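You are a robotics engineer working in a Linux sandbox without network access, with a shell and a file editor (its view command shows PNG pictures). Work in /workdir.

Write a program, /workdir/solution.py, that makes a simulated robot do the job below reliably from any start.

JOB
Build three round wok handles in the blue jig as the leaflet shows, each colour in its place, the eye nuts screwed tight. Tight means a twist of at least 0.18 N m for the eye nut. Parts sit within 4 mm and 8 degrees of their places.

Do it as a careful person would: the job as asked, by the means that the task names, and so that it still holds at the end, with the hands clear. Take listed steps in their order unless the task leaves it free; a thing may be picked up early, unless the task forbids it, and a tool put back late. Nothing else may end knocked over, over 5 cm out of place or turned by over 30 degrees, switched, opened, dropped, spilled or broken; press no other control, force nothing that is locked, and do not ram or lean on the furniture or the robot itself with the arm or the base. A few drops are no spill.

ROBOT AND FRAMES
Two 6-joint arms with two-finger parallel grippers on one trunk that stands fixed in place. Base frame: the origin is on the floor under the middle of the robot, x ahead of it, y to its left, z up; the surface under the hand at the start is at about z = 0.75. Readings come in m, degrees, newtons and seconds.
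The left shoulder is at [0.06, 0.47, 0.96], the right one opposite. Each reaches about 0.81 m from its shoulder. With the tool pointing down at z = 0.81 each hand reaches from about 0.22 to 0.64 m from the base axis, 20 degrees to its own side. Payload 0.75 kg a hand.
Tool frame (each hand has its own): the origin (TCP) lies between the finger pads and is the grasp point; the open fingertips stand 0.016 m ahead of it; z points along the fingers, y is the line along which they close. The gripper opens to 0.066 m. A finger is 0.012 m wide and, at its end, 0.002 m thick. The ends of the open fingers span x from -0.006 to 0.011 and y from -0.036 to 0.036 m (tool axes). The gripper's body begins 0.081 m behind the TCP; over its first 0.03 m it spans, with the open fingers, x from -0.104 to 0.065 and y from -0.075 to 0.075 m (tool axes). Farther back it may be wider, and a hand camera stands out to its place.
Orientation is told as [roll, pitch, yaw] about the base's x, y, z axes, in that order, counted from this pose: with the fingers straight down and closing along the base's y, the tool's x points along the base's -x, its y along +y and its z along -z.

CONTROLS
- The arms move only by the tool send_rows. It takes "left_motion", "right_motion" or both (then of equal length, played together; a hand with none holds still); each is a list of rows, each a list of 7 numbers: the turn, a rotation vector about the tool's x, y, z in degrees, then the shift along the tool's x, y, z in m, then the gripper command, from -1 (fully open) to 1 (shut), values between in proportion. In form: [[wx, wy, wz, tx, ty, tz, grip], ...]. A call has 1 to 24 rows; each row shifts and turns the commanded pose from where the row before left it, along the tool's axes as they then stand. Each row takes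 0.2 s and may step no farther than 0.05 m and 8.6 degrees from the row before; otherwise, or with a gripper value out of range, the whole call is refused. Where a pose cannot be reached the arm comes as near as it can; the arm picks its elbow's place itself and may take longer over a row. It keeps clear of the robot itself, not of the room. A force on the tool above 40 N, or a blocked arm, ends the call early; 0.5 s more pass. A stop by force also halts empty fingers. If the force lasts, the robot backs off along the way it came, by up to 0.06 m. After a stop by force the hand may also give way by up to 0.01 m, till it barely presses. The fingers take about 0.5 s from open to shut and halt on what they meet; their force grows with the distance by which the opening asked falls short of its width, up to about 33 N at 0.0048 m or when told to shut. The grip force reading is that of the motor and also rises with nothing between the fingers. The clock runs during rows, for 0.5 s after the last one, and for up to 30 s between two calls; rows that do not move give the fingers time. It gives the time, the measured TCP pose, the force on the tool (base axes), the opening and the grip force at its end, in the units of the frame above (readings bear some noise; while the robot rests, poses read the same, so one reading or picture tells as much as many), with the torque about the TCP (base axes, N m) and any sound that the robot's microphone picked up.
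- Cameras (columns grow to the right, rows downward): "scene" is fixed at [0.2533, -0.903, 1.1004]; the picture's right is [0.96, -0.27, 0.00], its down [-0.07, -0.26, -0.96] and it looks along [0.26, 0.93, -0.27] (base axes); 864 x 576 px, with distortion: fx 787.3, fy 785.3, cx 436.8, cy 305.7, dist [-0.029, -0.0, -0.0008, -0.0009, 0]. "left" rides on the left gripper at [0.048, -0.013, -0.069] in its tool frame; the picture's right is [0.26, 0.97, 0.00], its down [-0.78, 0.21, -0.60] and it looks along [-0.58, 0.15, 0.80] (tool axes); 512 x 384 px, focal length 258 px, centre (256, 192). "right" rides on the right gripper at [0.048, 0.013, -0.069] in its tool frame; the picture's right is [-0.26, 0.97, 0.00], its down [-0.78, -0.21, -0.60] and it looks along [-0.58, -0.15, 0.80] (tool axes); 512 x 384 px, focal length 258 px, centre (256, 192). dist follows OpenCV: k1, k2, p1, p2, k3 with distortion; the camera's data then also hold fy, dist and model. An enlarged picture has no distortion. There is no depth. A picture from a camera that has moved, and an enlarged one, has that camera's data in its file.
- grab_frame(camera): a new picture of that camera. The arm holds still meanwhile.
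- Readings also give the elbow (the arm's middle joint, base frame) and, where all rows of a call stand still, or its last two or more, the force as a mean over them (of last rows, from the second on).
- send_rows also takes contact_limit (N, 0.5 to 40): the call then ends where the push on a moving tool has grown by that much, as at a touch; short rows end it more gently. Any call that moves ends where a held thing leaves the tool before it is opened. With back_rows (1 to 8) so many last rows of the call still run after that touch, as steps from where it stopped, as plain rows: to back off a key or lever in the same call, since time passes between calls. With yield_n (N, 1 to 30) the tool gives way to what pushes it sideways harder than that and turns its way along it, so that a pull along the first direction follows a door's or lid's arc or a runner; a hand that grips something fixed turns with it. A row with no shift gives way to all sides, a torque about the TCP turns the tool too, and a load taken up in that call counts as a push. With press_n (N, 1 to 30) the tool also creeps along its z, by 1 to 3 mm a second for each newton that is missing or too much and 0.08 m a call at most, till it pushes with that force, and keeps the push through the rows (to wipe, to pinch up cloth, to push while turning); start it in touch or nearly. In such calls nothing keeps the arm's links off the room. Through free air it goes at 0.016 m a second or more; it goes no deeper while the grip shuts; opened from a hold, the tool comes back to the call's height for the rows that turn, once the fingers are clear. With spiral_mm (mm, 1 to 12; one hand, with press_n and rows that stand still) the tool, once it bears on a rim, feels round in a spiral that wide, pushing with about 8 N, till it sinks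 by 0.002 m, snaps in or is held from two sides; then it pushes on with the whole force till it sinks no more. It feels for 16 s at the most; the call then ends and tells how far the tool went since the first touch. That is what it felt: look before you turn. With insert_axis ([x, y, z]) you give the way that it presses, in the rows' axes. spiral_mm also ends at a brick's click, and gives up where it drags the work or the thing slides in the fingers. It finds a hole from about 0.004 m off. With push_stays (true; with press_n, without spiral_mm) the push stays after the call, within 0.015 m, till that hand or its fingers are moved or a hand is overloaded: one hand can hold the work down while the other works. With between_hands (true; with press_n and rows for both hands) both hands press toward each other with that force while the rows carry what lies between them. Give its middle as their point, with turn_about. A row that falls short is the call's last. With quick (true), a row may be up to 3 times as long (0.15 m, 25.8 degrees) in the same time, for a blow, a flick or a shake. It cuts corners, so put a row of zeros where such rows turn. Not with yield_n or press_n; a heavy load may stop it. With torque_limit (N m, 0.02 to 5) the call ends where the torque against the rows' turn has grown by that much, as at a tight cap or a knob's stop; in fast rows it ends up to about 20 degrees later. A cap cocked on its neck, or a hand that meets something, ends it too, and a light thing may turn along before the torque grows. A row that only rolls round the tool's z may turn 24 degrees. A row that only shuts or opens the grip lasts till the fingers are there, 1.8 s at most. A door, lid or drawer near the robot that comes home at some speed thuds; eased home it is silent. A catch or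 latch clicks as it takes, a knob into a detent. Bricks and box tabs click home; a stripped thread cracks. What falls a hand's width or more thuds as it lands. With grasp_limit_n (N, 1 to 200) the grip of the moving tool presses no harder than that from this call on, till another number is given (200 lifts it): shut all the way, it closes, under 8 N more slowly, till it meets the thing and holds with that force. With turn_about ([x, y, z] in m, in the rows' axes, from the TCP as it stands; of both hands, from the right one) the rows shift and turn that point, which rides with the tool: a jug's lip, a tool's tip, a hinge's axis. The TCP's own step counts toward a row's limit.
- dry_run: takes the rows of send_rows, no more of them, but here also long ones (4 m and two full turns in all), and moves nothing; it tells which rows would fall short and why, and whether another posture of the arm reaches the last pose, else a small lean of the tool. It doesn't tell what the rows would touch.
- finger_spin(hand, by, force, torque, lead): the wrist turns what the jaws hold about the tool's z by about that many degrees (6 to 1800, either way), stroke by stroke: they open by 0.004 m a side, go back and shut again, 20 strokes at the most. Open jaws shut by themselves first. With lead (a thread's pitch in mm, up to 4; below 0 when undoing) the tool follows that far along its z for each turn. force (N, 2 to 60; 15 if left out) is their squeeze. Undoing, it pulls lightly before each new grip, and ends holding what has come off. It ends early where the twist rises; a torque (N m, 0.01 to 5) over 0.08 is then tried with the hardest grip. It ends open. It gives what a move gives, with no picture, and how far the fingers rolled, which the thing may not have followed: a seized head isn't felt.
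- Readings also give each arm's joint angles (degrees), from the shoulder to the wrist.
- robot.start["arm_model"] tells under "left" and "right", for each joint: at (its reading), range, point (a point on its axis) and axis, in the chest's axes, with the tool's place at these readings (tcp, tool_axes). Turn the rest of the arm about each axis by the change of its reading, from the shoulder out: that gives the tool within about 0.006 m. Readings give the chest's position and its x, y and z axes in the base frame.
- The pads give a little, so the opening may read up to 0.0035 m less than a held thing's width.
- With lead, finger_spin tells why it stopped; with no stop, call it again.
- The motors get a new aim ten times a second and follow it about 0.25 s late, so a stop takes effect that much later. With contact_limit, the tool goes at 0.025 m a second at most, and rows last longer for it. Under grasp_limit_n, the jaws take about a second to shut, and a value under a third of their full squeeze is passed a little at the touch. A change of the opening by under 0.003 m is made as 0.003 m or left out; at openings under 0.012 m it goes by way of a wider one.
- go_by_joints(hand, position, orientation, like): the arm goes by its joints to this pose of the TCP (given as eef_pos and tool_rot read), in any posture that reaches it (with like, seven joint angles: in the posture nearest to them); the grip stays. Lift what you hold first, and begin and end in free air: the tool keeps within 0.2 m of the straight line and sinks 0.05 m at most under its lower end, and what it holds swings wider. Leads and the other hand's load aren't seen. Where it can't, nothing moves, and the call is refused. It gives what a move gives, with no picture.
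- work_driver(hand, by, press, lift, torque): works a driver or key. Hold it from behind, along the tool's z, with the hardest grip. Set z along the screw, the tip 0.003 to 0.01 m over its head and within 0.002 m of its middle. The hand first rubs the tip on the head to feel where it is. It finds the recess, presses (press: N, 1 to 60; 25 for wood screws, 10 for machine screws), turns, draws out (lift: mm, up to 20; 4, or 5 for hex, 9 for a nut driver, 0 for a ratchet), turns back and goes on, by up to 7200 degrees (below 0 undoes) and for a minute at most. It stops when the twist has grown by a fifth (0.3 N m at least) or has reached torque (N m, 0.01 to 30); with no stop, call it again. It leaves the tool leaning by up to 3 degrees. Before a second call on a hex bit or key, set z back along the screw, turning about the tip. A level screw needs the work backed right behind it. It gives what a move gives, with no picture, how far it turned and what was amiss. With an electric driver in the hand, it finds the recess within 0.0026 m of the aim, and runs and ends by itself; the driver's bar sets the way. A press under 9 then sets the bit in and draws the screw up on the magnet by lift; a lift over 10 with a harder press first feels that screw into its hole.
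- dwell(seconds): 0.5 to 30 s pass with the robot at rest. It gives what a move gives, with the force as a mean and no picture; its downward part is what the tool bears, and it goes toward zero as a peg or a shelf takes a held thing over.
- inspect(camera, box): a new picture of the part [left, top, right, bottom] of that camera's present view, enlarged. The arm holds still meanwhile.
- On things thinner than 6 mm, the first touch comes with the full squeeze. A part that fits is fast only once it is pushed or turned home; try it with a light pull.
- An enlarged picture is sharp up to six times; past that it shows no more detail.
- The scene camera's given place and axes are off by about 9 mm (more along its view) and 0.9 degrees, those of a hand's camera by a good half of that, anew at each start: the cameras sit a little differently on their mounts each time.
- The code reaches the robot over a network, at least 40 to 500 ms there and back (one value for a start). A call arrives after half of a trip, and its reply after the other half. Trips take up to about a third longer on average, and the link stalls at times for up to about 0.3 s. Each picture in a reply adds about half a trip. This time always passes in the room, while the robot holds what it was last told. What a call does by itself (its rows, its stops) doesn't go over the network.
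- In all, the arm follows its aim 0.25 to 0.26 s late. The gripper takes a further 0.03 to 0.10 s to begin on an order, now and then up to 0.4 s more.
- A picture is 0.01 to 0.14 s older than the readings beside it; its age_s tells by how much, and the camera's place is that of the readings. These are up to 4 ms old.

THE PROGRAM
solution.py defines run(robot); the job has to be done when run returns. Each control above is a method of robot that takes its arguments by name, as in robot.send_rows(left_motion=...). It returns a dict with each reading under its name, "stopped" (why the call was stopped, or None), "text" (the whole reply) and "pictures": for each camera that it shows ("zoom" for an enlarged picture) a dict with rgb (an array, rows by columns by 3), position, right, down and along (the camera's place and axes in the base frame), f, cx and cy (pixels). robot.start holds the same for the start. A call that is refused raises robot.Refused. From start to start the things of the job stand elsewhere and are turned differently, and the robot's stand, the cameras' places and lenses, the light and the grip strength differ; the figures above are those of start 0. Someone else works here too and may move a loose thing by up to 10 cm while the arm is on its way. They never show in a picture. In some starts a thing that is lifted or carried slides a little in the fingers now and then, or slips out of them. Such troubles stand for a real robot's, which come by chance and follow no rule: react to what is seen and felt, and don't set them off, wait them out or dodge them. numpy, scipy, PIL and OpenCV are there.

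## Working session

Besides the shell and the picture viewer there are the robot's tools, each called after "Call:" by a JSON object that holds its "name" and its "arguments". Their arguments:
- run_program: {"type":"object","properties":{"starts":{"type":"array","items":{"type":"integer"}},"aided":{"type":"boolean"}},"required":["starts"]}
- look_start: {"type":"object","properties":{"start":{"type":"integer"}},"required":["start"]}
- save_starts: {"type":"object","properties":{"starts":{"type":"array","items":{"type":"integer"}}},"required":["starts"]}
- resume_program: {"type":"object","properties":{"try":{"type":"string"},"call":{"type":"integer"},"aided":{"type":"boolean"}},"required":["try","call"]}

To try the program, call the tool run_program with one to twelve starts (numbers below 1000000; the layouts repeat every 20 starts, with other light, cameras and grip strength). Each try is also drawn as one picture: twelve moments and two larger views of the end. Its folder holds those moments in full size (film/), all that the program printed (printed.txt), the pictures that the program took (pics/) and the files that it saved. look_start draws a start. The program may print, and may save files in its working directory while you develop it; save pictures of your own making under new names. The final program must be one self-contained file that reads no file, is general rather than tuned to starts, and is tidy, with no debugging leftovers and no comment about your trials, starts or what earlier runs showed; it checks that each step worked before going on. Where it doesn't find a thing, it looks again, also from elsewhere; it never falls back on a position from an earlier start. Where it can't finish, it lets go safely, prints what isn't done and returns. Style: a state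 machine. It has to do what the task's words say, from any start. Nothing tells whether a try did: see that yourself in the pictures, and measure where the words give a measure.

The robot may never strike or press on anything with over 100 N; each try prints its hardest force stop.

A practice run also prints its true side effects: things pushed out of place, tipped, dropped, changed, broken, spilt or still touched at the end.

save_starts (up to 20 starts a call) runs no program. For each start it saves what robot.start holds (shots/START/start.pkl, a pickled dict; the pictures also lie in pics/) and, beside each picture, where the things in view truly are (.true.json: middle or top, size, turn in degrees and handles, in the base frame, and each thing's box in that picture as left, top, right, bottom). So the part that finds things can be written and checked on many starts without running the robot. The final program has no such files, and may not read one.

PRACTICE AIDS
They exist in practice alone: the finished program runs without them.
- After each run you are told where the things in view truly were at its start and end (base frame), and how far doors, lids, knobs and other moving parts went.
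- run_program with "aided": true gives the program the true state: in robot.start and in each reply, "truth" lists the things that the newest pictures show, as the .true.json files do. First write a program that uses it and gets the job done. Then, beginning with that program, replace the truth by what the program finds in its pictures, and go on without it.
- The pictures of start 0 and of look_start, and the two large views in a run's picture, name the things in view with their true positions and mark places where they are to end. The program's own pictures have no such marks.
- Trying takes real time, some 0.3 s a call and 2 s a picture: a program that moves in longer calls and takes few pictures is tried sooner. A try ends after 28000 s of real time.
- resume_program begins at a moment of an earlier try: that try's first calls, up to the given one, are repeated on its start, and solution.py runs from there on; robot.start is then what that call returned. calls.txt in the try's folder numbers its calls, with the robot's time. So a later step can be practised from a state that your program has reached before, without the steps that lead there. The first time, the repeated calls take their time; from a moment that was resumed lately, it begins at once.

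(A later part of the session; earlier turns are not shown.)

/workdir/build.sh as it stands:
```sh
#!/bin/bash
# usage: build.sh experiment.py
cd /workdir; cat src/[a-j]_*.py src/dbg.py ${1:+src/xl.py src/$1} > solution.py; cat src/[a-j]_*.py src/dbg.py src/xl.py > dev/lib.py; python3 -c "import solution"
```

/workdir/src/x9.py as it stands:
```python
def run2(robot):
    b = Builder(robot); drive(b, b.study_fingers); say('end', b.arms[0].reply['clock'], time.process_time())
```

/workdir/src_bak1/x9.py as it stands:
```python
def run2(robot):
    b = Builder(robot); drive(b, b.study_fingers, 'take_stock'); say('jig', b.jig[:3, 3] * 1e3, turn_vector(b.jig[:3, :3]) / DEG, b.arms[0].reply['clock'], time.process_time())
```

```bash
cd /workdir; cat src/d_arm.py src/e_calib.py
```

```text
# ---------------------------------------------------------------- arms

class Trouble(Exception):
    """A step did not work out."""


class Arm:
    """One arm with its hand's camera. Poses are true ones: the readings, corrected by the calibration."""
    JOINTS = [0, 1, 3, 4, 5, 6]
    LEAD = np.array([0.06, 0.95, 0.18, 0.08, 0.08, 0.08]) * DEG
    WEIGHTS = np.array([1, 1, 1, 0.2, 0.2, 0.2])
    OPENING, EASY_STRETCH, FULL_STRETCH = 0.066, 0.568, 0.585

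    def __init__(self, robot, side):
        self.robot, self.side = robot, side
        model, chest = robot.start["arm_model"][side], np.array(robot.start["chest position"])
        self.rest = np.radians(model["at"])[self.JOINTS]
        self.limits = np.radians(model["range"])[self.JOINTS]
        self.axes = unit(np.array(model["axis"])[self.JOINTS])
        self.pivots = np.array(model["point"])[self.JOINTS] + chest
        self.rest_pose = frame_from_columns(np.array(model["tcp"]) + chest, model["tool_axes"])
        self.shoulder = self.pivots[1]
        self.told_mount = inverse(self.rest_pose) @ self.told_camera(robot.start["pictures"][side])
        self.mount, self.offsets = self.told_mount, np.zeros(6)
        picture = robot.start["pictures"][side]
        self.focal, self.centre, self.size = picture["f"], (picture["cx"], picture["cy"]), np.shape(picture["rgb"])[1::-1]
        self.lead, self.grip = np.zeros(6), -1.0
        self.note(robot.start)

    @staticmethod
    def told_camera(picture):
        return frame_from_columns(picture["position"], [picture["right"], picture["down"], picture["along"]])

    def chain(self, joints, with_slopes=False):
        """The tool's pose at these joint angles and, if asked for, how it moves with each of them."""
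        pose, axes, pivots = np.eye(4), [], []
        for axis, pivot, angle in zip(self.axes, self.pivots, joints - self.rest):
            axes.append(pose[:3, :3] @ axis)
            pivots.append(apply(pose, pivot))
            swing = turn(axis * angle)
            pose = pose @ frame(pivot - swing @ pivot, swing)
        pose = pose @ self.rest_pose
        if not with_slopes:
            return pose
        return pose, np.vstack([np.cross(axes, pose[:3, 3] - np.array(pivots)).T, np.transpose(axes)])

    def solve(self, goal, joints, rounds=25, damping=1e-6):
        for _ in range(rounds):
            pose, slopes = self.chain(joints, True)
            slopes = slopes * self.WEIGHTS[:, None]
            step = np.linalg.solve(slopes.T @ slopes + damping * np.eye(6), slopes.T @ (difference(pose, goal) * self.WEIGHTS))
            joints = joints + step * min(1, 0.3 / max(abs(step).max(), 1e-9))
            if abs(step).max() < 1e-5:
                break
        return joints

    def note(self, reply):
        told = frame(reply[self.side + "_eef_pos"],
                     Rotation.from_euler("xyz", reply[self.side + "_tool_rot"], degrees=True).as_matrix() @ FINGERS_DOWN)
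        self.joints = self.solve(told, np.radians(reply[self.side + "_joint angles"])[self.JOINTS], 1, 0.015)
        self.width = reply[self.side + "_gripper_width"]
        self.reply = reply

    @property
    def pose(self):
        return self.chain(self.joints + self.offsets)

    def camera(self, joints):
        return self.chain(joints + self.offsets) @ self.mount

    def bearing(self, point):
        return np.arctan2(point[1] - self.shoulder[1], point[0] - self.shoulder[0])

    def stretch(self, pose):
        """Distance from the shoulder to the wrist when the tool has this pose."""
        return np.linalg.norm(apply(pose, (0, 0, -0.2)) - self.shoulder)

    def posture(self, pose):
        """Joint angles for a pose, with the elbow up and the wrist bent down."""
        swing = wrapped(self.bearing(pose[:3, 3]) - self.bearing(self.rest_pose[:3, 3])) * self.axes[0][2]
        return self.solve(pose, np.array([self.rest[0] + swing, 0.5, 1.2, 0, 1.0, 0]), 40)

    def can_take(self, pose, bend=14 * DEG, stretch=FULL_STRETCH):
        if self.stretch(pose) > stretch:
            return False
        joints = self.posture(pose)
        return (abs(difference(self.chain(joints), pose)).max() < 1e-3 and joints[4] > bend and abs(joints[3]) < 80 * DEG
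                and (joints > self.limits[:, 0] + 0.1).all() and (joints < self.limits[:, 1] - 0.1).all())

    def rows(self, start, end):
        count = steps_needed(start, end, 0.048, 8.3 * DEG)
        poses = [between(start, end, k / count) for k in range(count + 1)]
        steps = [inverse(a) @ b for a, b in zip(poses, poses[1:])]
        return [[*np.degrees(turn_vector(s[:3, :3])).tolist(), *s[:3, 3].tolist(), self.grip] for s in steps]

    def send(self, rows, **options):
        for first in range(0, len(rows), 24):
            self.note(self.robot.send_rows(**{self.side + "_motion": rows[first:first + 24]}, **options))
            if self.reply["stopped"]:
                break
        return self.reply["stopped"]

    def follow(self, path, **options):
        """Plays a list of joint angles, and tells why it was stopped, if it was.

        Friction lets a joint follow only when its command leads it. So a lead is added in the
        direction of travel, and taken off at the end lest the joint creep on."""
        at, lead, commands = self.joints, self.lead, [self.joints + self.lead]
        for joints in path:
            moving = abs(joints - at) > 0.08 * self.LEAD
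            at, lead = np.where(moving, joints, at), np.where(moving, np.sign(joints - at) * self.LEAD, lead)
            commands.append(at + lead)
        poses = [self.chain(joints) for joints in commands + [at + lead, at]]
        stopped = self.send([row for a, b in zip(poses, poses[1:]) for row in self.rows(a, b)], **options)
        self.lead = lead if stopped else np.zeros(6)
        return stopped

    def go(self, *goals, pace=0.04, **options):
        """Moves in straight lines through the goals, easing in and out, by at most so many m a row."""
        path, pose, joints = [], self.pose, self.joints + self.offsets
        for goal in goals:
            count = steps_needed(pose, goal, pace / 1.5, 5 * DEG) + 2
            for share in np.arange(1, count + 1) / count:
                joints = self.solve(between(pose, goal, share ** 2 * (3 - 2 * share)), joints)
                path.append(joints - self.offsets)
            pose = goal
        return self.follow(path, **options)

    def dipped(self, depth):
        """The joint angles with the tool that much lower by a turn of the shoulder alone."""
        slopes = self.chain(self.joints + self.offsets, True)[1]
        return self.joints - np.eye(6)[1] * depth / slopes[2, 1]

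    def dip(self, depth, **options):
        """Lowers the tool by the shoulder alone: the other joints stay stuck, so it does not wander."""
        count = int(abs(depth) / (1.5 * MM)) + 2
        return self.follow([self.dipped(depth * (k + 1) / count) for k in range(count)], **options)

    def sink(self, height, push=12 * MM):
        """Dips to that height and tells whether it got there before the command led by so much."""
        excess = 0
        while (wanted := self.pose[2, 3] - height) > 1.5 * MM:
            if excess > push:
                self.lead = self.dipped(excess) - self.joints
                return False
            self.dip(wanted)
            excess += max(self.pose[2, 3] - height, 0)
        return True

    def settle(self, goal, across, along, load=np.eye(4), tries=5):
        """Corrects the place of the tool, or of its load, till it is that near the goal, level and in height."""
        for attempt in range(tries):
            miss = difference(self.pose @ load, goal)
            if np.hypot(*miss[:2]) < across and abs(miss[2]) < along and (attempt or abs(miss[3:]).max() < DEG):
                break
            self.go(goal @ inverse(load))

    def roll(self, angle, **options):
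        """Turns the tool about its own axis by the last joint alone."""
        count = int(abs(angle) / (22 * DEG)) + 1
        return self.send([[0, 0, angle / DEG / count, 0, 0, 0, self.grip]] * count, **options)

    def rolled(self, pose):
        """How far the tool is turned about its own axis from that pose: from a quarter turn back to three forward."""
        return wrapped(yaw_of(inverse(pose) @ self.pose) - np.pi / 2) + np.pi / 2

    def twist(self):
        """The torque that the tool exerts about its own axis."""
        return -self.pose[:3, 2] @ self.reply[self.side + "_moment"]

    def lean_down(self, depth):
        """Lets the command lead downward by that depth beyond the shoulder's friction, or not at all."""
        lead = self.dipped(depth) - self.joints
        lead += np.sign(lead) * self.LEAD
        self.send(self.rows(self.chain(self.joints + self.lead), self.chain(self.joints + lead)))
        self.lead = lead

    def shut(self):
        self.grip = 1.0
        self.send([[0, 0, 0, 0, 0, 0, self.grip]] * 3)

    def set_jaws(self, width, **options):
        grip, self.grip = self.grip, float(np.clip(1 - 2 * width / self.OPENING, -1, 1))
        if grip != self.grip:
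            self.send([[0, 0, 0, 0, 0, 0, self.grip]] * 2, **options)

    def look(self, point=None, zoom=1):
        """A picture of this hand's camera, enlarged around a point if one is given."""
        if point is None:
            picture = self.robot.grab_frame(camera=self.side)["pictures"][self.side]
        else:
            ahead = apply(inverse(self.camera(self.joints)), point)
            half = np.divide(self.size, 2 * zoom)
            middle = np.clip(self.focal * ahead[:2] / ahead[2] + self.centre, half, self.size - half)
            picture = self.robot.inspect(camera=self.side, box=np.r_[middle - half, middle + half].round(1).tolist())["pictures"]["zoom"]
        joints = self.solve(self.told_camera(picture) @ inverse(self.told_mount), self.joints, 2, 1e-4)
        view = View(picture, self, joints, self.width)
        view.leave_out_fingers(self.chain(joints + self.offsets), self.width)
        return view

    def viewing(self, point, axes, distance, above_centre=0.0):
        """The tool's pose, with these axes, from which the camera sees the point that far away."""
        sight = axes @ self.mount[:3, :3] @ (0, -np.sin(above_centre), np.cos(above_centre))
        return frame(point - sight * distance - axes @ self.mount[:3, 3], axes)


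# ---------------------------------------------------------------- calibration

MOUNT_DOUBT = np.array([5 * MM] * 3 + [0.4 * DEG] * 3)
OFFSET_DOUBT = np.array([1.5, 1.5, 1.5, 3, 3, 3]) * DEG


def find_mount(arm, views):
    """Sets where the camera truly sits on the hand from its pictures of the fingers, and tells whether that worked."""
    def model(values):
        return [Sight(view, Fingers(view.width), inverse(arm.told_mount @ nudge(values))) for view in views]

    for view in views:
        view.free[:] = 1
    starts = [np.r_[np.array([u, v, 0]) * 5 * MM, 0, 0, 0] for u in (0, -1, 1) for v in (0, -1, 1)]
    best = max((fit_edges(model, MOUNT_DOUBT, start, (14, 10, 8, 6, 4, 3, 2, 1.5, 1, 1)) for start in starts),
               key=lambda fit: np.nanmean(fit.support))
    arm.mount = arm.told_mount @ nudge(best.values)
    say('  mount', best.values[:3] * 1e3, best.values[3:] / DEG, best.support)
    return np.nanmean(best.support) > 0.6


def jig_in_view(view, guess):
    """The jig's pose in the camera's frame and its support, starting from a rough pose in the base frame."""
    margin, tries = 52, []
    votes = cv2.resize(np.float32(2.0 * view.blue() - view.free), None, fx=0.5, fy=0.5, interpolation=cv2.INTER_AREA)
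    for roll in np.arange(-9, 10, 3) * DEG:
        pose = inverse(view.camera) @ guess
        pose = frame(pose[:3, 3], turn(unit(pose[:3, 3]) * roll) @ pose[:3, :3])
        hull = cv2.convexHull(((view.project(apply(pose, JIG.hull())) + margin) / 2).round().astype(np.int32))
        canvas = cv2.fillConvexPoly(np.zeros(np.add(votes.shape, margin), np.float32), hull, 1.0)
        _, overlap, _, spot = cv2.minMaxLoc(cv2.matchTemplate(canvas, votes, cv2.TM_CCORR))
        shift = (margin - 2 * np.array(spot)) * pose[2, 3] / view.focal
        tries.append((overlap, moved(pose, (*shift, 0))))
    rough, best = max(tries, key=lambda entry: entry[0])[1], (None, 0)
    for slide in np.array([0, -10, 10, -20, 20]) * MM:
        fit = fit_edges(lambda values: [Sight(view, JIG, rough @ nudge(values))], [10 * MM] * 3 + [3 * DEG] * 3,
                        np.eye(6)[1] * slide, (8, 6, 5, 4, 3, 2, 1.5, 1, 1))
        if fit.support[0] > best[1]:
            best = rough @ nudge(fit.values), fit.support[0]
        if best[1] > 0.8:
            break
    return best


def find_jig(views):
    """A rough pose of the jig, its y axis toward the yellow dot, or None."""
    found = []
    for view in views:
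        count, labels, stats, _ = cv2.connectedComponentsWithStats(cv2.morphologyEx(view.blue(), cv2.MORPH_CLOSE, np.ones((5, 5))))
        for label in np.flatnonzero(stats[1:, cv2.CC_STAT_AREA] > 1500) + 1:
            points = view.on_level(np.argwhere(labels == label)[::5, ::-1], TABLE + JIG.height / 2)[:, :2]
            variances, directions = np.linalg.eigh(np.cov(points.T))
            if abs(np.sqrt(3 * variances[1]) - JIG.half_y) > 0.025 or variances[0] > 0.03 ** 2:
                continue
            for along in (directions[:, 1], -directions[:, 1]):
                guess = frame((*points.mean(0), TABLE), turn(UP * np.arctan2(-along[0], along[1])))
                pose, support = jig_in_view(view, guess)
                if support > 0.6:
                    pose = view.camera @ pose
                    red, _, blue = view.colour_at(apply(pose, circle(2 * MM, JIG.dot, MM)[0]))
                    if red > 1.3 * blue:
                        found.append((support, frame((*pose[:2, 3], TABLE), turn(UP * np.arctan2(-pose[0, 1], pose[1, 1])))))
    return max(found, key=lambda entry: entry[0])[1] if found else None


def calibrate(arms, views, rough_jig):
    """Sets each arm's joint offsets from its views of the jig, and returns the jig's pose."""
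    def adopt(values):
        for k, arm in enumerate(arms):
            arm.offsets = values[4 + 6 * k:][:6]
        for view in views:
            view.camera = view.arm.camera(view.joints)
        return moved(rough_jig, values[:3]) @ frame(axes=turn(UP * values[3]))

    def misses(scaled):
        jig = adopt(scaled * doubt)
        gaps = [view.pixels(apply(jig, points)) - pixels for view, points, pixels in sighted]
        return np.r_[np.vstack(gaps).ravel() / 2, scaled]

    doubt = np.r_[0.03, 0.03, 0.3 * MM, 5 * DEG, np.tile(OFFSET_DOUBT, len(arms))]
    values = np.zeros(len(doubt))
    for _ in range(2):
        jig, sighted = adopt(values), []
        for view in views:
            if view.shows(view.pixels(apply(jig, JIG.hull()))).sum() >= 4:
                pose, support = jig_in_view(view, jig)
                if support > 0.65:
                    sighted.append((view, *contour(Sight(view, JIG, pose), 20)[:2]))
        if min(sum(entry[0].arm is arm for entry in sighted) for arm in arms) < 3:
            return None
        values = least_squares(misses, values / doubt, loss="soft_l1", max_nfev=20).x * doubt
        say('  calib', [sum(entry[0].arm is arm for entry in sighted) for arm in arms], values[:3] * 1e3, values[3:] / DEG, 'rms', np.sqrt(np.mean(misses(values / doubt) ** 2)) * 2)
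    return adopt(values)
```

```bash
cd /workdir; cat src/f_room.py src/g_find.py src/h_bench.py
```

```text
# ---------------------------------------------------------------- the parts, and the room between them

# seat: height of the foot in a finished handle; tips: height of the fingertips in a grip; reach: how far the
# fingertips pass the axis; opening: of the jaws before a grip; girth: what they hold; leans: from, best, to;
# plain: the least support that makes a sighting plain; colours: by place in the jig, from the yellow dot on.
Kind = namedtuple("Kind", "name shape seat tips reach opening girth leans plain colours")


def part_kind(name, shape, sizes, leans, plain, colours):
    return Kind(name, shape, *np.array(sizes) * MM, np.array(leans) * DEG, plain, colours)


RODS = part_kind("socket rod", ROD, (0, 88, 8, 24, 6), (14, 24, 46), 0.47, ("steel",) * 3)
GUARDS = part_kind("flame guard", GUARD, (35, 4.2, 3, 43, 31.4), (10, 22, 46), 0.48, ("steel",) * 3)
LONGS = part_kind("long grip", LONG, (47, 26, 7, 45, 31.4), (10, 22, 54), 0.42, ("beech", "green", "black"))
BANDS = part_kind("grip band", BAND, (109, 2.5, 3, 43, 31.4), (10, 22, 46), 0.46, ("red", "white", "yellow"))
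ENDS = part_kind("grip end", END, (121, 4.5, 5, 45, 31.4), (10, 22, 46), 0.38, ("green", "black", "beech"))
NUTS = part_kind("eye nut", NUT, (151, 18.5, 6.4, 30, 5), (8, 10, 28), 0.37, ("chrome",) * 3)
LEAFLET = [RODS, GUARDS, LONGS, BANDS, ENDS, NUTS]
RACK_FLOOR = 4 * MM


class Part:
    """A part as last seen; it has no pose while it is missing. Its place is the jig's pocket that it is in or over, if any."""

    def __init__(self, kind, colour, pose=None):
        self.kind, self.colour, self.pose, self.place = kind, colour, pose, None

    def __str__(self):
        return "%s %s" % (self.colour, self.kind.name)

    @property
    def foot(self):
        return self.pose[:3, 3]

    @property
    def yaw(self):
        return yaw_of(self.pose)

    @property
    def middle(self):
        return apply(self.pose, UP * min(self.kind.shape.height, 0.06) / 2)

    def skin(self):
        return apply(self.pose, self.kind.shape.skin)


def upright(foot, yaw):
    return frame(foot, turn(UP * yaw))


def grip_pose(kind, foot, azimuth, lean):
    """The tool's pose for a grip on an upright part."""
    axes = hand_axes(azimuth, lean)
    height = kind.tips + 4.9 * MM * np.sin(lean) + kind.reach * np.cos(lean)
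    return frame(foot + UP * height - axes @ (3.4 * MM, 0, 15.7 * MM - kind.reach), axes)


def backed_off(pose, distance):
    return pose @ frame((0, 0, -distance))


class Hand:
    """The room that a hand and its load take up, as convex lumps in the tool's frame."""
    RAIL, HOUSING, WRIST = [(-19, 22), (-75, 75), (-100, -67)], [(-104, -20), (-24, 24), (-136, -100)], [(-34, 32), (-32, 32), (-230, -95)]

    def __init__(self, arm, width, load=None):
        camera = [(15, 66), arm.told_mount[1, 3] / MM + np.array([-19, 19]), (-100, -62)]
        self.lumps = [np.array(list(product(*spans))) * MM for spans in (self.RAIL, self.HOUSING, self.WRIST, camera)]
        self.lumps += Fingers(width).both(Fingers.BULK) + ([] if load is None else [load])
        self.faces = [np.unique(ConvexHull(lump).equations.round(6), axis=0) for lump in self.lumps]

    def skin(self, pose):
        return apply(pose, np.vstack([(lump[:, None] + lump).reshape(-1, 3) / 2 for lump in self.lumps[:8]]))

    def clearance(self, pose, obstacles):
        near = apply(inverse(pose), obstacles[np.linalg.norm(obstacles - pose[:3, 3], axis=1) < 0.26])
        gaps = [(near @ faces[:, :3].T + faces[:, 3]).max(1).min(initial=1) for faces in self.faces]
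        return min(gaps + [apply(pose, np.vstack(self.lumps[:4]))[:, 2].min() - TABLE])


def strain(arm, hand, poses, obstacles):
    """How awkward these poses are for an arm; infinite if it cannot take them or they touch something."""
    stretch = max(arm.stretch(pose) for pose in poses)
    if stretch > arm.FULL_STRETCH:
        return np.inf
    gap = min(hand.clearance(pose, obstacles) for pose in poses)
    if gap < 3 * MM or not all(arm.can_take(pose) for pose in (poses[0], poses[-1])):
        return np.inf
    twist = wrapped(np.arctan2(-poses[0][0, 1], poses[0][1, 1]) - arm.bearing(poses[0][:3, 3]))
    return (max(0, 14 * MM - gap) / (4 * MM)) ** 2 + (max(0, stretch - 0.55) / 0.012) ** 2 + (twist / (50 * DEG)) ** 2


def raised(arm, pose, height, back=0.0):
    """The pose at that height or above, drawn back toward the shoulder as far as asked and as the reach needs."""
    inward = -heading(arm.bearing(pose[:3, 3]))
    pose = moved(pose, UP * max(0, height - pose[2, 3]) + inward * back)
    return moved(pose, inward * 1.2 * max(0, arm.stretch(pose) - 0.57))


def route(arm, hand, goal, obstacles, margin=22 * MM):
    """Poses that lead the hand to the goal with the most room, up to the margin, and by the shortest such way."""
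    start = arm.pose
    ways = [[start, raised(arm, start, height, back), raised(arm, goal, height, ahead), goal]
            for height in np.arange(0.8, 1.11, 0.05) for back in (0, 0.1) for ahead in (0, 0.1)]
    ways.sort(key=lambda way: sum(np.linalg.norm(a[:3, 3] - b[:3, 3]) for a, b in zip(way, way[1:])))
    ends = [(pose[:3, 3], hand.clearance(pose, obstacles) - 2 * MM) for pose in (start, goal)]

    def lack(pose):
        wanted = min([margin] + [gap + 0.2 * np.linalg.norm(pose[:3, 3] - point) for point, gap in ends])
        return wanted - hand.clearance(pose, obstacles)

    best = (np.inf, None)
    for way in ways:
        worst = 0
        for a, b in zip(way, way[1:]):
            for share in np.linspace(0, 1, steps_needed(a, b, 12 * MM, 5 * DEG) + 1):
                worst = worst if worst >= best[0] else max(worst, lack(between(a, b, share)))
        if worst < best[0] and all(arm.can_take(pose, 8 * DEG) for pose in way[1:-1]):
            best = worst, way
        if best[0] == 0:
            break
    if best[0] > margin:
        raise Trouble("there is no free way for the %s hand" % arm.side)
    return [b for a, b in zip(best[1], best[1][1:]) if b is goal or abs(difference(a, b)).max() > 2 * MM]


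# ---------------------------------------------------------------- finding the parts

TILE, GRID = 40 * MM, 2.5 * MM
# How much lighter, redder and bluer than the table the top of a part looks.
TINTS = {"steel": (0.25, -0.14, 0.28), "chrome": (0, 0, 0), "white": (0.55, -0.14, 0.28), "black": (-0.65, -0.1, 0.28),
         "red": (-0.42, 1.2, 0.33), "yellow": (-0.06, 0, -1.2), "green": (-0.36, -0.85, -0.03), "beech": (0.18, 0.05, -0.17)}


def best_views(views, point, count):
    """The nearest views that have the point well in sight."""
    around = point + np.vstack([corners(15 * MM, 15 * MM, UP * 15 * MM), np.zeros(3)])
    showing = [view for view in views if view.shows(view.pixels(around)).all()]
    return sorted(showing, key=lambda view: np.linalg.norm(view.camera[:3, 3] - point) / view.focal)[:count]


def votes(views, shape, pose, shifts):
    """How well the views agree that the shape has this pose, for each of these shifts of it."""
    scores = []
    for view in views:
        to_camera = inverse(view.camera)
        points, _, normals = contour(Sight(view, shape, to_camera @ pose), 5)
        pixels = view.project(apply(to_camera, apply(pose, points) + shifts[:, None]))
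        u, v = np.clip(pixels.round().astype(int), 0, np.subtract(view.free.shape[::-1], 1)).T
        if len(points) > 7:
            scores.append(view.edge_maps()[direction_bins(normals)[:, None], v, u].mean(0) / 255)
    return np.sum(scores, axis=0) / (len(scores) + 0.5) if scores else np.zeros(len(shifts))


def likely_poses(views, shape, stances, tiles):
    """The poses that the pictures' edges suggest for a shape that rests in one of these stances, the best first."""
    steps = np.arange(-TILE / 2, TILE / 2, GRID) + GRID / 2
    shifts, found = np.array(list(product(steps, steps, [0]))), []
    for tile in tiles:
        near = best_views(views, tile, 4)
        scores = np.array([votes(near, shape, moved(stance, tile), shifts) for stance in stances])
        stance, shift = np.unravel_index(scores.argmax(), scores.shape)
        if scores.max() > 0.4:
            found.append((scores.max(), moved(stances[stance], tile + shifts[shift])))
    poses = [pose for _, pose in sorted(found, key=lambda entry: -entry[0])]
    return [pose for k, pose in enumerate(poses) if all(level_distance(pose[:3, 3], p[:3, 3]) > 0.02 for p in poses[:k])]


def standing(view, shape, guess, reach):
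    """Where one picture shows a shape that stands near the guess, and the support for that."""
    pose, support = sighting(view, shape, guess, reach, spin=10 * DEG if shape.period else 1e-5)
    ray = apply(pose, UP * min(shape.height, 0.06) / 2) - view.camera[:3, 3]
    return upright(pose[:3, 3] + ray * (guess[2, 3] - pose[2, 3]) / ray[2], yaw_of(pose)), support


def colour_mismatch(view, part, pose):
    """Near 0 if the picture shows the part's colour at this pose, and 1 or more if it shows another."""
    own = view.colour_at(apply(pose, circle(8.5 * MM, UP * part.kind.shape.height, 2 * MM)[0]))
    around = view.colour_at(np.vstack([circle(radius, (*pose[:2, 3], TABLE), 5 * MM)[0] for radius in (0.03, 0.045, 0.06)]))
    red, green, blue = np.log(own / around)
    tint = np.array(TINTS[part.colour])
    mismatch = np.linalg.norm(tint - ((red + green + blue) / 3, red - green, blue - green)) / (0.2 + 0.3 * np.linalg.norm(tint))
    return 0 if part.kind is RODS or np.isnan(mismatch) else mismatch


def examine(views, shape, guess):
    """The pose and support that these views together give to a shape that stands near the guess."""
    poses, supports = zip(*[standing(view, shape, guess, 3 * MM) for view in views])
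    step = np.average([difference(guess, pose) for pose in poses], axis=0, weights=np.square(supports) + 1e-9)
    return frame(guess[:3, 3] + step[:3], turn(step[3:]) @ guess[:3, :3]), np.sum(supports) / (len(views) + 0.3)


def find_parts(views, parts, tiles):
    """Gives a pose to each of the parts that has none yet and that the views show on these tiles of the table."""
    options = []
    for kind in LEAFLET:
        missing = [part for part in parts if part.kind is kind and part.pose is None]
        yaws = np.arange(0, np.pi, np.pi / 6) if kind is NUTS else [0]
        stances = [upright(UP * RACK_FLOOR * (kind is RODS), yaw) for yaw in yaws]
        for guess in likely_poses(views, kind.shape, stances, tiles)[:20] if missing else ():
            if near := best_views(views, guess[:3, 3], 5):
                pose, support = examine(near, kind.shape, guess)
                options += [(support - 0.1 * np.median([colour_mismatch(view, part, pose) for view in near]) ** 2, part, pose)
                            for part in missing]
    for merit, part, pose in sorted(options, key=lambda option: -option[0]):
        taken = [other.foot for other in parts if other.pose is not None]
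        if merit > part.kind.plain and part.pose is None and all(level_distance(foot, pose[:3, 3]) > 0.025 for foot in taken):
            part.pose = pose
            say('  found', part, part.foot, '%.0f %.2f' % (part.yaw / DEG, merit))


def in_fingers(view, shape, guess):
    """The pose in the tool's frame of a held shape, which may have slid or swung from the guess, and its support."""
    to_camera, best = inverse(view.arm.mount), (guess, 0)
    doubt = [3 * MM, 0.5 * MM, 3 * MM, 1 * DEG, 4 * DEG, 1 * DEG, 2 * DEG if shape.period else 1e-5]
    for swing, reach in [(0, 3 * MM)] + [(angle * DEG, 14 * MM) for angle in (0, 10, -10, 20, -20, 32, -32)]:
        start = frame((0, 0, 8 * MM), turn((0, swing, 0))) @ moved(guess, (0, 0, -8 * MM))
        start = moved(start, view.arm.mount[:3, :3] @ best_shift(Sight(view, shape, to_camera @ start), reach) * (1, 0, 1))

        def pose(values):
            return nudge(values) @ start @ frame(axes=turn(UP * values[6]))

        fit = fit_edges(lambda values: [Sight(view, shape, to_camera @ pose(values))], doubt, reaches=(5, 4, 3, 2, 1.5, 1.2, 1))
        if fit.support[0] > best[1] * 1.1:
            best = pose(fit.values), fit.support[0]
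        if best[1] > 0.65:
            break
    return best


# ---------------------------------------------------------------- the bench

# One carry of a part: with which arm and grip, to which pose, and to which of the jig's places (None: the table).
Move = namedtuple("Move", "cost arm part lean azimuth target place")
NO_MOVE, RELAY_COST = Move(np.inf, *[None] * 6), 8


class Bench:
    """What is known of the jig, the parts and the hands, and the ways to move and look among them."""
    HOVER, STAND_OFF, LIFT, HEADROOM = 13 * MM, 50 * MM, 40 * MM, 0.95

    def __init__(self, robot):
        self.robot = robot
        self.arms = [Arm(robot, side) for side in ("left", "right")]
        self.parts = [Part(kind, colour) for kind in LEAFLET for colour in kind.colours]
        self.jig, self.fixtures, self.views, self.rounds = None, np.zeros((0, 3)), [], 0
        self.move, self.in_hand = NO_MOVE, None

    # ---- where things are

    def other(self, arm):
        return self.arms[arm is self.arms[0]]

    def nearest(self, point):
        return min(self.arms, key=lambda arm: level_distance(arm.shoulder, point))

    def seat(self, kind, place):
        return moved(self.jig @ frame(JIG.mouth(place)), UP * (JIG.floor - JIG.height + kind.seat))

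    def entry(self, kind, place):
        """Where the foot of a part meets the pocket or the rod's tip."""
        return apply(self.jig, JIG.mouth(place)) if kind is RODS else apply(self.seat(RODS, place), UP * ROD.height)

    def seated(self, kind, place):
        return next((part for part in self.parts if part.kind is kind and part.place == place), None)

    def missing(self):
        return [part for part in self.parts if part.pose is None]

    def obstacles(self, but=None):
        return np.vstack([self.fixtures] + [part.skin() for part in self.parts if part is not but and part.pose is not None])

    def hand(self, arm):
        loaded = self.in_hand is not None and arm is self.move.arm
        return Hand(arm, arm.width, apply(self.in_hand, self.move.part.kind.shape.skin[::3]) if loaded else None)

    def surroundings(self, arm):
        other = self.other(arm)
        return np.vstack([self.obstacles(None if self.in_hand is None else self.move.part), self.hand(other).skin(other.pose)])

    def tiles(self, middle, reach):
        """The middles of the table's tiles that are within reach of a point and of an arm, and not under the jig."""
        tiles = np.array(list(product(np.arange(0.26, 0.8, TILE), np.arange(-0.6, 0.5, TILE), [TABLE])))
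        under_jig = (abs(apply(inverse(self.jig), tiles)[:, :2]) < (JIG.half_x - TILE / 3, JIG.half_y - TILE / 3)).all(1)
        reachable = np.min([level_distance(tiles, arm.shoulder) for arm in self.arms], axis=0) < 0.76
        return tiles[reachable & ~under_jig & (level_distance(tiles, middle) < reach)]

    # ---- getting about

    def check_hold(self):
        if self.in_hand is not None:
            arm, part = self.move.arm, self.move.part
            part.pose = arm.pose @ self.in_hand
            if not part.kind.girth - min(5 * MM, 0.7 * part.kind.girth) < arm.width < part.kind.girth + 3 * MM:
                self.in_hand = None
                raise Trouble("the %s is not in the fingers" % part)

    def travel(self, arm, goal):
        """Takes a hand to the goal around everything else. The joints' friction can feign a push, so a stop is tried again."""
        for pace in (0.04, 0.02, 0.01):
            step = abs(difference(arm.pose, goal))
            if step[:3].max() < 0.015 and step[3:].max() < 5 * DEG:
                return
            stopped = arm.go(*route(arm, self.hand(arm), goal, self.surroundings(arm)), pace=pace)
            self.check_hold()
            if not stopped:
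                return
        raise Trouble("the %s arm is stopped on its way" % arm.side)

    def park(self, arm):
        side = np.sign(arm.shoulder[1])
        self.travel(arm, frame((0.33, side * 0.33, 1.03), hand_axes(-side * 25 * DEG, 0)))

    def watch(self, arm, point, slant, choice=0):
        """Brings a hand to where its camera has a close view of the point, across that of the other hand."""
        hand, obstacles, options = Hand(arm, arm.OPENING), self.surroundings(arm), {}
        across = unit((point - self.other(arm).camera(self.other(arm).joints)[:3, 3]) * (1, 1, 0))
        for swing, lean, distance in product(np.arange(-45, 46, 15) * DEG, slant + np.array([0, 7, 14]) * DEG, (0.24, 0.28, 0.32, 0.38)):
            pose = arm.viewing(point, hand_axes(arm.bearing(point) + swing, lean), distance, -6 * DEG)
            sight = unit((point - (pose @ arm.mount)[:3, 3]) * (1, 1, 0))
            cost = 0.6 * abs(swing) + abs(lean - slant) + 4 * distance + 1.5 * (sight @ across) ** 2
            if (cost < options.get(swing, [np.inf])[0] and hand.clearance(pose, obstacles) > 25 * MM
                    and arm.can_take(pose, stretch=arm.EASY_STRETCH)):
                options[swing] = cost, pose
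        if not options:
            raise Trouble("the %s hand finds no place to look from" % arm.side)
        arm.set_jaws(arm.OPENING)
        self.travel(arm, sorted(options.values(), key=lambda option: option[0])[choice % min(3, len(options))][1])

    def glance(self, arm, point, swing, lean, distance):
        """Adds a picture of the point from high above, taken from the free pose that is nearest to the one asked for."""
        hand, obstacles = Hand(arm, arm.OPENING), self.surroundings(arm)
        changes = product(np.arange(0, 0.19, 0.03), np.arange(0, 41, 5) * DEG)
        for farther, extra in sorted(changes, key=lambda change: 4 * change[0] + change[1]):
            pose = arm.viewing(point, hand_axes(arm.bearing(point) + swing, lean + extra), distance + farther, 16 * DEG)
            if (pose[2, 3] > self.HEADROOM and hand.clearance(pose, obstacles) > 25 * MM
                    and arm.can_take(pose, 20 * DEG, arm.EASY_STRETCH)):
                arm.set_jaws(arm.OPENING)
                self.travel(arm, pose)
                self.views.append(arm.look())
                return

    def look_around(self):
        """Adds pictures of the whole bench, from other angles in each round."""
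        spots = (0.34, 0.38), (0.5, 0.38), (0.66, 0.36), (0.66, 0.2), (0.5, 0.2), (0.34, 0.26), (0.34, 0.12), (0.38, 0), (0.62, 0.03)
        for arm in self.arms:
            self.park(self.other(arm))
            for k, (x, y) in enumerate(spots):
                swing = (-1) ** (k + self.rounds) * (15 + 7 * self.rounds % 20) * DEG
                self.glance(arm, np.array([x, np.sign(arm.shoulder[1]) * y - 0.06, TABLE]), swing, -10 * DEG, 0.33)
        self.rounds += 1

    # ---- choosing a move

    def best_move(self, arm, part, target, place, more_obstacles=()):
        """The least awkward way for that arm to bring the part to the target."""
        kind, best = part.kind, NO_MOVE
        hand, obstacles = Hand(arm, kind.opening), np.vstack([self.obstacles(part), *more_obstacles])
        foot = target[:3, 3] if place is None or kind is RODS else self.entry(kind, place) - UP * 12 * MM
        swings = np.arange(-105, 106, 15) * DEG
        azimuths = part.yaw + np.array([0, np.pi]) if kind is NUTS else arm.bearing(part.foot) + swings
        keyed = place is not None if kind is RODS else place is None and kind is NUTS

        def cost(point, azimuth, lean, rise):
            grip = grip_pose(kind, point, azimuth, lean)
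            return strain(arm, hand, [grip, backed_off(grip, self.STAND_OFF / 2), moved(grip, UP * rise)], obstacles)

        for lean in np.arange(kind.leans[0], kind.leans[2] + 1e-6, 4 * DEG):
            if keyed:
                turns = yaw_of(target) - part.yaw + np.arange(0, 2 * np.pi, kind.shape.period)
                endings = [min((cost(foot, azimuth + by, lean, 35 * MM), azimuth + by) for by in turns) for azimuth in azimuths]
            else:
                lasts = arm.bearing(foot) + (swings[8:10] if kind is NUTS else swings[3:-3])
                endings = [min((cost(foot, last, lean, 25 * MM), last) for last in lasts)] * len(azimuths)
            for azimuth, (ending, last) in zip(azimuths, endings):
                total = ending + ((lean - kind.leans[1]) / (12 * DEG)) ** 2
                total += cost(part.foot, azimuth, lean, self.LIFT) if total < best.cost else 0
                if total < best.cost:
                    best = Move(total, arm, part, lean, azimuth, upright(target[:3, 3], part.yaw + last - azimuth), place)
        return best

    def free_spots(self, part, arms):
        """Poses on the table with room around them that these arms reach well, the best first."""
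        obstacles = self.obstacles(part)
        spots = [np.array([x, y, TABLE]) for x in np.arange(0.31, 0.44, 0.02) for y in np.arange(-0.42, 0.33, 0.02)]
        spots.sort(key=lambda spot: 0.3 * max(abs(level_distance(spot, arm.shoulder) - 0.42) for arm in arms)
                   - min(level_distance(obstacles, spot).min(), 0.075))
        return [upright(spot, np.mean([arm.bearing(spot) % np.pi for arm in arms])) for spot in spots[:6]]

    def early_move(self):
        """A move that fetches a part from where the growing handles would bar the way to it, if there is such a part."""
        for part in self.parts:
            if part.kind is not RODS and part.foot[0] > self.jig[0, 3]:
                arm, steps = self.nearest(part.foot), [kind for kind in LEAFLET if kind.seat <= part.kind.seat]
                handles = [apply(self.seat(kind, place), kind.shape.skin) for kind in steps for place in range(3)]
                spot = self.free_spots(part, [arm])[0]
                move = self.best_move(arm, part, spot, None)
                if move.cost + 3 < self.best_move(arm, part, spot, None, handles).cost:
                    return move
        return NO_MOVE

    def next_move(self, part, place, spare_pockets):
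        """The first move on the part's easiest way to its place: straight there, or to where the other arm takes over."""
        goal = self.seat(part.kind, place)
        best = min((self.best_move(arm, part, goal, place) for arm in self.arms), key=lambda move: move.cost)
        if part.kind is RODS:
            stations = [(self.seat(RODS, pocket), pocket) for pocket in spare_pockets]
        else:
            stations = [(spot, None) for spot in self.free_spots(part, self.arms)]
        for station in stations if best.cost > RELAY_COST else ():
            first = self.best_move(self.nearest(part.foot), part, *station)
            if first.cost + RELAY_COST < best.cost:
                pose, part.pose = part.pose, first.target
                total = first.cost + RELAY_COST + self.best_move(self.nearest(goal[:3, 3]), part, goal, place).cost
                part.pose = pose
                best = first._replace(cost=total) if total < best.cost else best
        return best
```

```bash
cd /workdir; cat src/i_job.py; ./build.sh x9.py
```

```text
# ---------------------------------------------------------------- the job

class Builder(Bench):
    """A state machine: each state is a method that does one step, checks it and returns the next state."""
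    TIGHT, MOST_TROUBLES = 0.42, 14

    def __init__(self, robot):
        super().__init__(robot)
        self.order, self.tight = [0, 1, 2], set()
        self.troubles, self.misses, self.strokes, self.stroke_start = 0, 0, 0, None

    def work(self, state):
        while state is not None:
            try:
                state = state()
            except (Trouble, self.robot.Refused) as trouble:
                print("Trouble:", trouble)
                self.troubles += 1
                state = self.recover if self.troubles <= self.MOST_TROUBLES else self.finish

    # ---- getting to know the bench

    def study_fingers(self):
        for arm in self.arms:
            self.park(arm)
        for arm in self.arms:
            side = np.sign(arm.shoulder[1])
            for x, y in ((0.45, 0.27), (0.38, 0.2), (0.5, 0.35)):
                self.travel(arm, frame((x, side * y, 1.02), hand_axes(-side * 30 * DEG, -10 * DEG)))
                views = []
                for width in (0.024, arm.OPENING):
                    arm.set_jaws(width)
                    views += [arm.look(), arm.look(apply(arm.pose, (3 * MM, 0, 8 * MM)), 2)]
                if find_mount(arm, views):
                    break
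            else:
                raise Trouble("the %s camera does not make out the fingers" % arm.side)
        return self.survey

    def survey(self):
        self.views = []
        self.look_around()
        jig = find_jig(self.views)
        if jig is None:
            raise Trouble("the jig is not in sight")
        for arm in self.arms[::-1]:
            self.park(self.other(arm))
            for swing, lean in ((0, 0), (50, 15), (80, 0), (50, -20), (0, -22), (-50, -20), (-80, 0), (-50, 15), (0, 25)):
                self.glance(arm, apply(jig, UP * JIG.height), swing * DEG, lean * DEG, 0.25)
        self.jig = calibrate(self.arms, self.views, jig)
        if self.jig is None:
            raise Trouble("the jig cannot be measured")
        self.fixtures = apply(self.jig, JIG.skin())
        return self.take_stock

    def take_stock(self):
        find_parts(self.views, self.parts, self.tiles(self.jig[:3, 3], np.inf))
        if self.missing():
            raise Trouble("not in sight: " + ", ".join(map(str, self.missing())))
        if not any(part.place is not None for part in self.parts):
            rods = np.array([part.foot for part in self.parts if part.kind is RODS])
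            self.fixtures = np.vstack([apply(self.jig, JIG.skin())] + [circle(0.025, foot + UP * 0.016, 8 * MM)[0] for foot in rods])
            self.order.sort(key=lambda place: -level_distance(self.entry(RODS, place), rods.mean(0)))
        return self.plan

    def plan(self):
        self.move = NO_MOVE
        kind = next((kind for kind in LEAFLET if not all(self.seated(kind, place) for place in self.order)), None)
        if kind is None:
            return self.finish
        if self.missing():
            return self.search_everywhere
        if not any(part.place is not None for part in self.parts):
            self.move = self.early_move()
            if self.move is not NO_MOVE:
                return self.approach
        places = [place for place in self.order if not self.seated(kind, place)]
        for place in places:
            later = self.order[self.order.index(place) + 1:] if kind is RODS else []
            spare = [pocket for pocket in later if pocket in places]
            parts = [part for part in self.parts if part.kind is kind and part.colour == kind.colours[place] and part.place in [None] + later]
            self.move = min((self.next_move(part, place, spare) for part in parts), key=lambda move: move.cost)
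            if self.move.cost < np.inf:
                return self.approach
        raise Trouble("no %s can be brought to its place" % kind.name)

    # ---- taking a part

    def approach(self):
        _, arm, part, lean, azimuth, _, _ = self.move
        self.park(self.other(arm))
        self.travel(arm, backed_off(grip_pose(part.kind, part.foot, azimuth, lean), self.STAND_OFF))
        arm.set_jaws(part.kind.opening)
        view = arm.look() if part.kind is RODS else arm.look(part.middle, 2)
        pose, support = standing(view, part.kind.shape, part.pose, 10 * MM)
        note(view, [(part.kind.shape, pose)])
        say('  standing', (pose[:3, 3] - part.foot) * 1e3, '%.1f %.2f %.2f' % (wrapped(yaw_of(pose) - part.yaw) / DEG, support, colour_mismatch(view, part, pose)), tr(self.robot, part.kind.name, part.foot))
        if support < part.kind.plain:
            raise Trouble("the %s is not where it was" % part)
        if part.kind.shape.period:
            self.move = self.move._replace(azimuth=azimuth + wrapped(yaw_of(pose) - part.yaw))
        part.pose = pose
        return self.grasp

    def grasp(self):
        _, arm, part, lean, azimuth, _, _ = self.move
        grip = grip_pose(part.kind, part.foot, azimuth, lean)
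        arm.go(backed_off(grip, 16 * MM), pace=0.02)
        arm.settle(backed_off(grip, 10 * MM), 1.5 * MM, 4 * MM)
        arm.settle(grip, 1.5 * MM, 1.2 * MM)
        say('  grip off', difference(grip, arm.pose)[:3] * 1e3)
        arm.shut()
        self.in_hand, part.place = inverse(arm.pose) @ part.pose, None
        self.in_hand[1, 3] = 0
        self.check_hold()
        arm.go(moved(arm.pose, UP * self.LIFT), pace=0.02)
        self.look_in_hand()
        return self.carry

    def look_in_hand(self):
        """Makes sure of the held part and of how it sits in the fingers, and returns the picture."""
        self.check_hold()
        arm, part = self.move.arm, self.move.part
        view = arm.look(apply(part.pose, UP * 4 * MM), 2)
        pose, support = in_fingers(view, part.kind.shape, self.in_hand)
        note(view, [(part.kind.shape, view.camera @ inverse(arm.mount) @ pose)])
        say('  in hand', difference(self.in_hand, pose)[:3] * 1e3, difference(self.in_hand, pose)[3:] / DEG, '%.2f' % support, arm.width, tr(self.robot, part.kind.name, part.foot))
        if support > 0.3:
            self.in_hand = pose
        return view

    def holding(self, pose):
        """The tool's pose that gives the held part this pose."""
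        return pose @ inverse(self.in_hand)

    def carry(self):
        _, arm, part, _, _, target, place = self.move
        foot = target[:3, 3] if place is None else self.entry(part.kind, place)
        self.travel(arm, self.holding(frame(foot + UP * (self.HOVER + 10 * MM), target[:3, :3])))
        self.misses = 0
        return self.set_down if place is None else self.post_watcher

    def set_down(self):
        _, arm, part, _, _, target, _ = self.move
        self.look_in_hand()
        arm.settle(self.holding(moved(target, UP * 8 * MM)), 3 * MM, 4 * MM)
        arm.sink(self.holding(target)[2, 3] - 2 * MM, 4 * MM)
        self.check_hold()
        part.pose = upright((*part.foot[:2], TABLE), yaw_of(target))
        self.let_go(part.kind.opening)
        return self.plan

    def let_go(self, opening):
        arm = self.move.arm
        arm.set_jaws(opening)
        self.in_hand = None
        arm.go(backed_off(arm.pose, self.STAND_OFF), pace=0.02)

    # ---- fitting a part

    def post_watcher(self):
        _, arm, part, _, _, _, place = self.move
        if self.misses > 6:
            raise Trouble("the %s does not go on" % part)
        self.watch(self.other(arm), self.entry(part.kind, place), (15 if part.kind is RODS else 28) * DEG, self.misses // 2)
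        return self.align

    def measure(self):
        """How the held part is off its entry, seen by both hands: level shift of its foot, and turn. None if that is unclear."""
        _, arm, part, _, _, _, place = self.move
        shape, entry = part.kind.shape, self.entry(part.kind, place)
        if part.kind is RODS:
            mark = MOUTH, frame(entry, self.jig[:3, :3])
        else:
            mark = (CROWN if part.kind is NUTS else TIP), frame(entry)
        views = [self.look_in_hand(), self.other(arm).look(entry + UP * 12 * MM, 3.5)]
        views[1].leave_out_fingers(arm.pose, arm.width)
        sideways, shifts, tilts, spins, supports = [], [], [], [], []
        for view in views:
            held, held_support = sighting(view, shape, arm.pose @ self.in_hand, 2 * MM if view.arm is arm else 7 * MM,
                                          2 * DEG, 2 * DEG if shape.period else 1e-5)
            view.leave_out(apply(held, shape.skin))
            found, mark_support = sighting(view, *mark, 6 * MM, 1 * DEG, 1 * DEG)
            note(view, [(shape, held), (mark[0], found)])
            sideways.append(unit(np.cross(UP, entry - view.camera[:3, 3]))[:2])
            shifts.append(sideways[-1] @ (held - found)[:2, 3])
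            tilts.append(sideways[-1] @ held[:2, 2])
            spins.append(wrapped(yaw_of(held) - yaw_of(found), np.pi / 2))
            supports += [held_support, mark_support]
        shift, tilt = np.linalg.solve(sideways, np.c_[shifts, tilts]).T
        say('  measure', shift * 1e3, 'tilt', tilt / DEG, 'spin', np.array(spins) / DEG, 'sup', np.array(supports), 'dz', (np.array([(held - arm.pose @ self.in_hand)[2, 3], found[2, 3] - entry[2]]) * 1e3), 'det %.2f' % np.linalg.det(sideways))
        if min(supports) > 0.25:
            return shift, np.array([-tilt[1], tilt[0], np.mean(spins) if part.kind is RODS else 0])

    def align(self):
        _, arm, part, _, _, _, place = self.move
        entry = self.entry(part.kind, place)
        leeway = {RODS.name: 0.55 * MM, NUTS.name: 0.7 * MM}.get(part.kind.name, 1.0 * MM)
        for attempt in range(8):
            seen = self.measure()
            if seen is None:
                break
            shift, twist = seen
            foot = (arm.pose @ self.in_hand)[:3, 3]
            gap = foot[2] - entry[2]
            miss = shift + (arm.chain(arm.dipped(gap) + arm.offsets) @ self.in_hand)[:2, 3] - foot[:2]
            askew = np.linalg.norm(twist) > (1.5 if part.kind is RODS else 2.5) * DEG * (1 + attempt / 7)
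            say('  miss', miss * 1e3, 'gap %.1f' % (gap * 1e3))
            if np.linalg.norm(miss) < leeway * (1 + attempt / 10) and not askew and 2 * MM < gap < 22 * MM:
                return self.insert
            rise = self.HOVER - gap if abs(self.HOVER - gap) > 4 * MM else 0
            miss += (shift - miss) * -rise / max(gap, MM)
            goal = frame(foot + (*-miss, rise), turn(-twist * askew)) @ frame(-foot) @ arm.pose
            arm.settle(goal @ self.in_hand, 0.35 * MM, 6 * MM, self.in_hand)
        self.misses += 2
        return self.post_watcher

    def insert(self):
        _, arm, part, _, _, target, place = self.move
        entry = self.entry(part.kind, place)
        above = (arm.pose - arm.pose @ self.in_hand)[2, 3]
        entered = arm.sink(entry[2] + above - 9 * MM)
        self.check_hold()
        say('  entered', entered, '%.1f' % ((part.foot[2] - entry[2]) * 1e3), tr(self.robot, part.kind.name, entry))
        if part.kind is NUTS:
            entered = self.nut_on_tip()
        if not entered:
            self.misses += 1
            arm.dip(part.foot[2] - entry[2] - self.HOVER)
            return self.post_watcher
        if part.kind is NUTS:
            self.park(self.other(arm))
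            self.strokes, self.stroke_start = 0, arm.pose
            return self.screw
        hand, obstacles, depth = Hand(arm, part.kind.opening), self.obstacles(part), 0
        while (depth < part.foot[2] - target[2, 3] - 4 * MM
               and hand.clearance(moved(arm.pose, -UP * (depth + 2 * MM)), obstacles) > 9 * MM):
            depth += 2 * MM
        say('  deeper %.0f fall %.0f' % (depth * 1e3, (part.foot[2] - depth - target[2, 3]) * 1e3))
        if depth:
            arm.go(moved(arm.pose, -UP * depth), pace=0.008)
        part.pose, part.place = target, place
        self.let_go(part.kind.opening)
        return self.verify

    def nut_on_tip(self):
        """Whether the watching hand sees the held nut down on the rod's tip."""
        _, arm, part, _, _, _, place = self.move
        entry = self.entry(NUTS, place)
        view = self.other(arm).look(entry, 3.5)
        view.leave_out_fingers(arm.pose, arm.width)
        nut, nut_support = sighting(view, NUT, part.pose, 6 * MM, 2 * DEG, 2 * DEG)
        view.leave_out(apply(nut, NUT.skin))
        crown, crown_support = sighting(view, CROWN, frame(entry), 6 * MM, 1 * DEG)
        note(view, [(NUT, nut), (CROWN, crown)])
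        off = view.camera[:3, :3].T @ (nut - crown)[:3, 3]
        sight = unit(entry - view.camera[:3, 3])
        sideways = unit(np.cross(UP, sight))
        aside, sunk = (nut - crown)[:3, 3] @ sideways, (crown - nut)[:3, 3] @ np.cross(sight, sideways) / np.hypot(*sight[:2])
        say('  on tip: aside %.1f sunk %.1f' % (aside * 1e3, sunk * 1e3), '%.2f %.2f' % (nut_support, crown_support))
        return abs(aside) < 1.5 * MM and 1.5 * MM < sunk < 6 * MM

    def screw(self):
        """Gives the held nut half a turn, or what it takes to make it tight."""
        _, arm, part, _, _, target, place = self.move
        held_width = arm.width
        arm.lean_down(3 * MM)
        arm.roll(np.pi - arm.rolled(self.stroke_start), torque_limit=0.22)
        say('  stroke', self.strokes, '%.0f %.2f' % (arm.rolled(self.stroke_start) / DEG, arm.twist()), arm.width, (arm.pose[:3, 3] - self.entry(NUTS, place)) * 1e3)
        for _ in range(30):
            if arm.twist() > self.TIGHT or arm.twist() > 0.7 * self.TIGHT and arm.width > held_width + 2 * MM:
                part.pose, part.place = upright(target[:3, 3], yaw_of(arm.pose)), place
                self.tight.add(place)
                self.let_go(0.05)
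                self.watch(self.other(arm), self.entry(NUTS, place), 28 * DEG)
                return self.verify
            if arm.rolled(self.stroke_start) > np.pi - 8 * DEG or arm.width < MM:
                break
            arm.roll((6 if arm.twist() > 0.18 else 12) * DEG)
            say('    step', '%.0f %.2f' % (arm.rolled(self.stroke_start) / DEG, arm.twist()), arm.width)
        self.strokes += 1
        if self.strokes > 26:
            raise Trouble("the eye nut does not get tight")
        return self.regrip

    def regrip(self):
        """Opens the jaws, turns back and takes the ring of the nut again."""
        _, arm, part, lean, _, _, place = self.move
        behind = np.pi - arm.rolled(self.stroke_start)
        arm.lean_down(0)
        arm.set_jaws(0.05)
        arm.roll(-np.pi)
        foot = self.entry(NUTS, place) - UP * min(3 + self.strokes / 2, 9) * MM
        grip = frame(foot + UP * 35 * MM, self.stroke_start[:3, :3])
        arm.settle(grip, 1.5 * MM, 2.5 * MM)
        arm.shut()
        self.in_hand = inverse(arm.pose) @ upright(foot, yaw_of(arm.pose))
        say('  regrip %.0f' % (behind / DEG), difference(grip, arm.pose)[:3] * 1e3, arm.width)
        self.check_hold()
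        return self.screw

    def verify(self):
        _, arm, part, _, _, target, place = self.move
        view = self.other(arm).look(part.middle, 3)
        view.leave_out_fingers(arm.pose, arm.width)
        pose, support = sighting(view, part.kind.shape, part.pose, 6 * MM, 1 * DEG, 5 * DEG if part.kind is NUTS else 1e-5)
        note(view, [(part.kind.shape, pose)])
        say('  verify', (pose - target)[:3, 3] * 1e3, '%.2f' % support, tr(self.robot, part.kind.name, part.foot))
        if support < 0.3:
            part.place = None
            raise Trouble("the %s is not seated" % part)
        return self.plan

    # ---- troubles and the end

    def recover(self):
        if self.jig is None:
            return self.study_fingers
        _, arm, part, _, _, _, _ = self.move
        if part is None:
            return self.search_everywhere
        self.check_hold()
        if self.in_hand is not None:
            return None
        arm.set_jaws(max(part.kind.opening, arm.width))
        return self.search_nearby

    def search_nearby(self):
        part, spot = self.move.part, np.r_[self.move.part.foot[:2], TABLE]
        part.pose, part.place, self.move, self.views = None, None, NO_MOVE, []
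        for arm in (self.other(self.nearest(spot)), self.nearest(spot)):
            self.park(self.other(arm))
            for swing, ahead in ((-35, 0.05), (0, -0.06), (35, 0.05)):
                self.glance(arm, spot + heading(arm.bearing(spot)) * ahead, swing * DEG, -10 * DEG, 0.3)
        find_parts(self.views, self.parts, self.tiles(spot, 0.15))
        for v in self.views: note(v, [])
        say('  truth', tr(self.robot, part.kind.name, spot))
        if self.missing(): return None
        return self.plan

    def search_everywhere(self):
        self.views = []
        self.look_around()
        return self.take_stock

    def finish(self):
        for arm in self.arms:
            self.park(arm)
        return None
```

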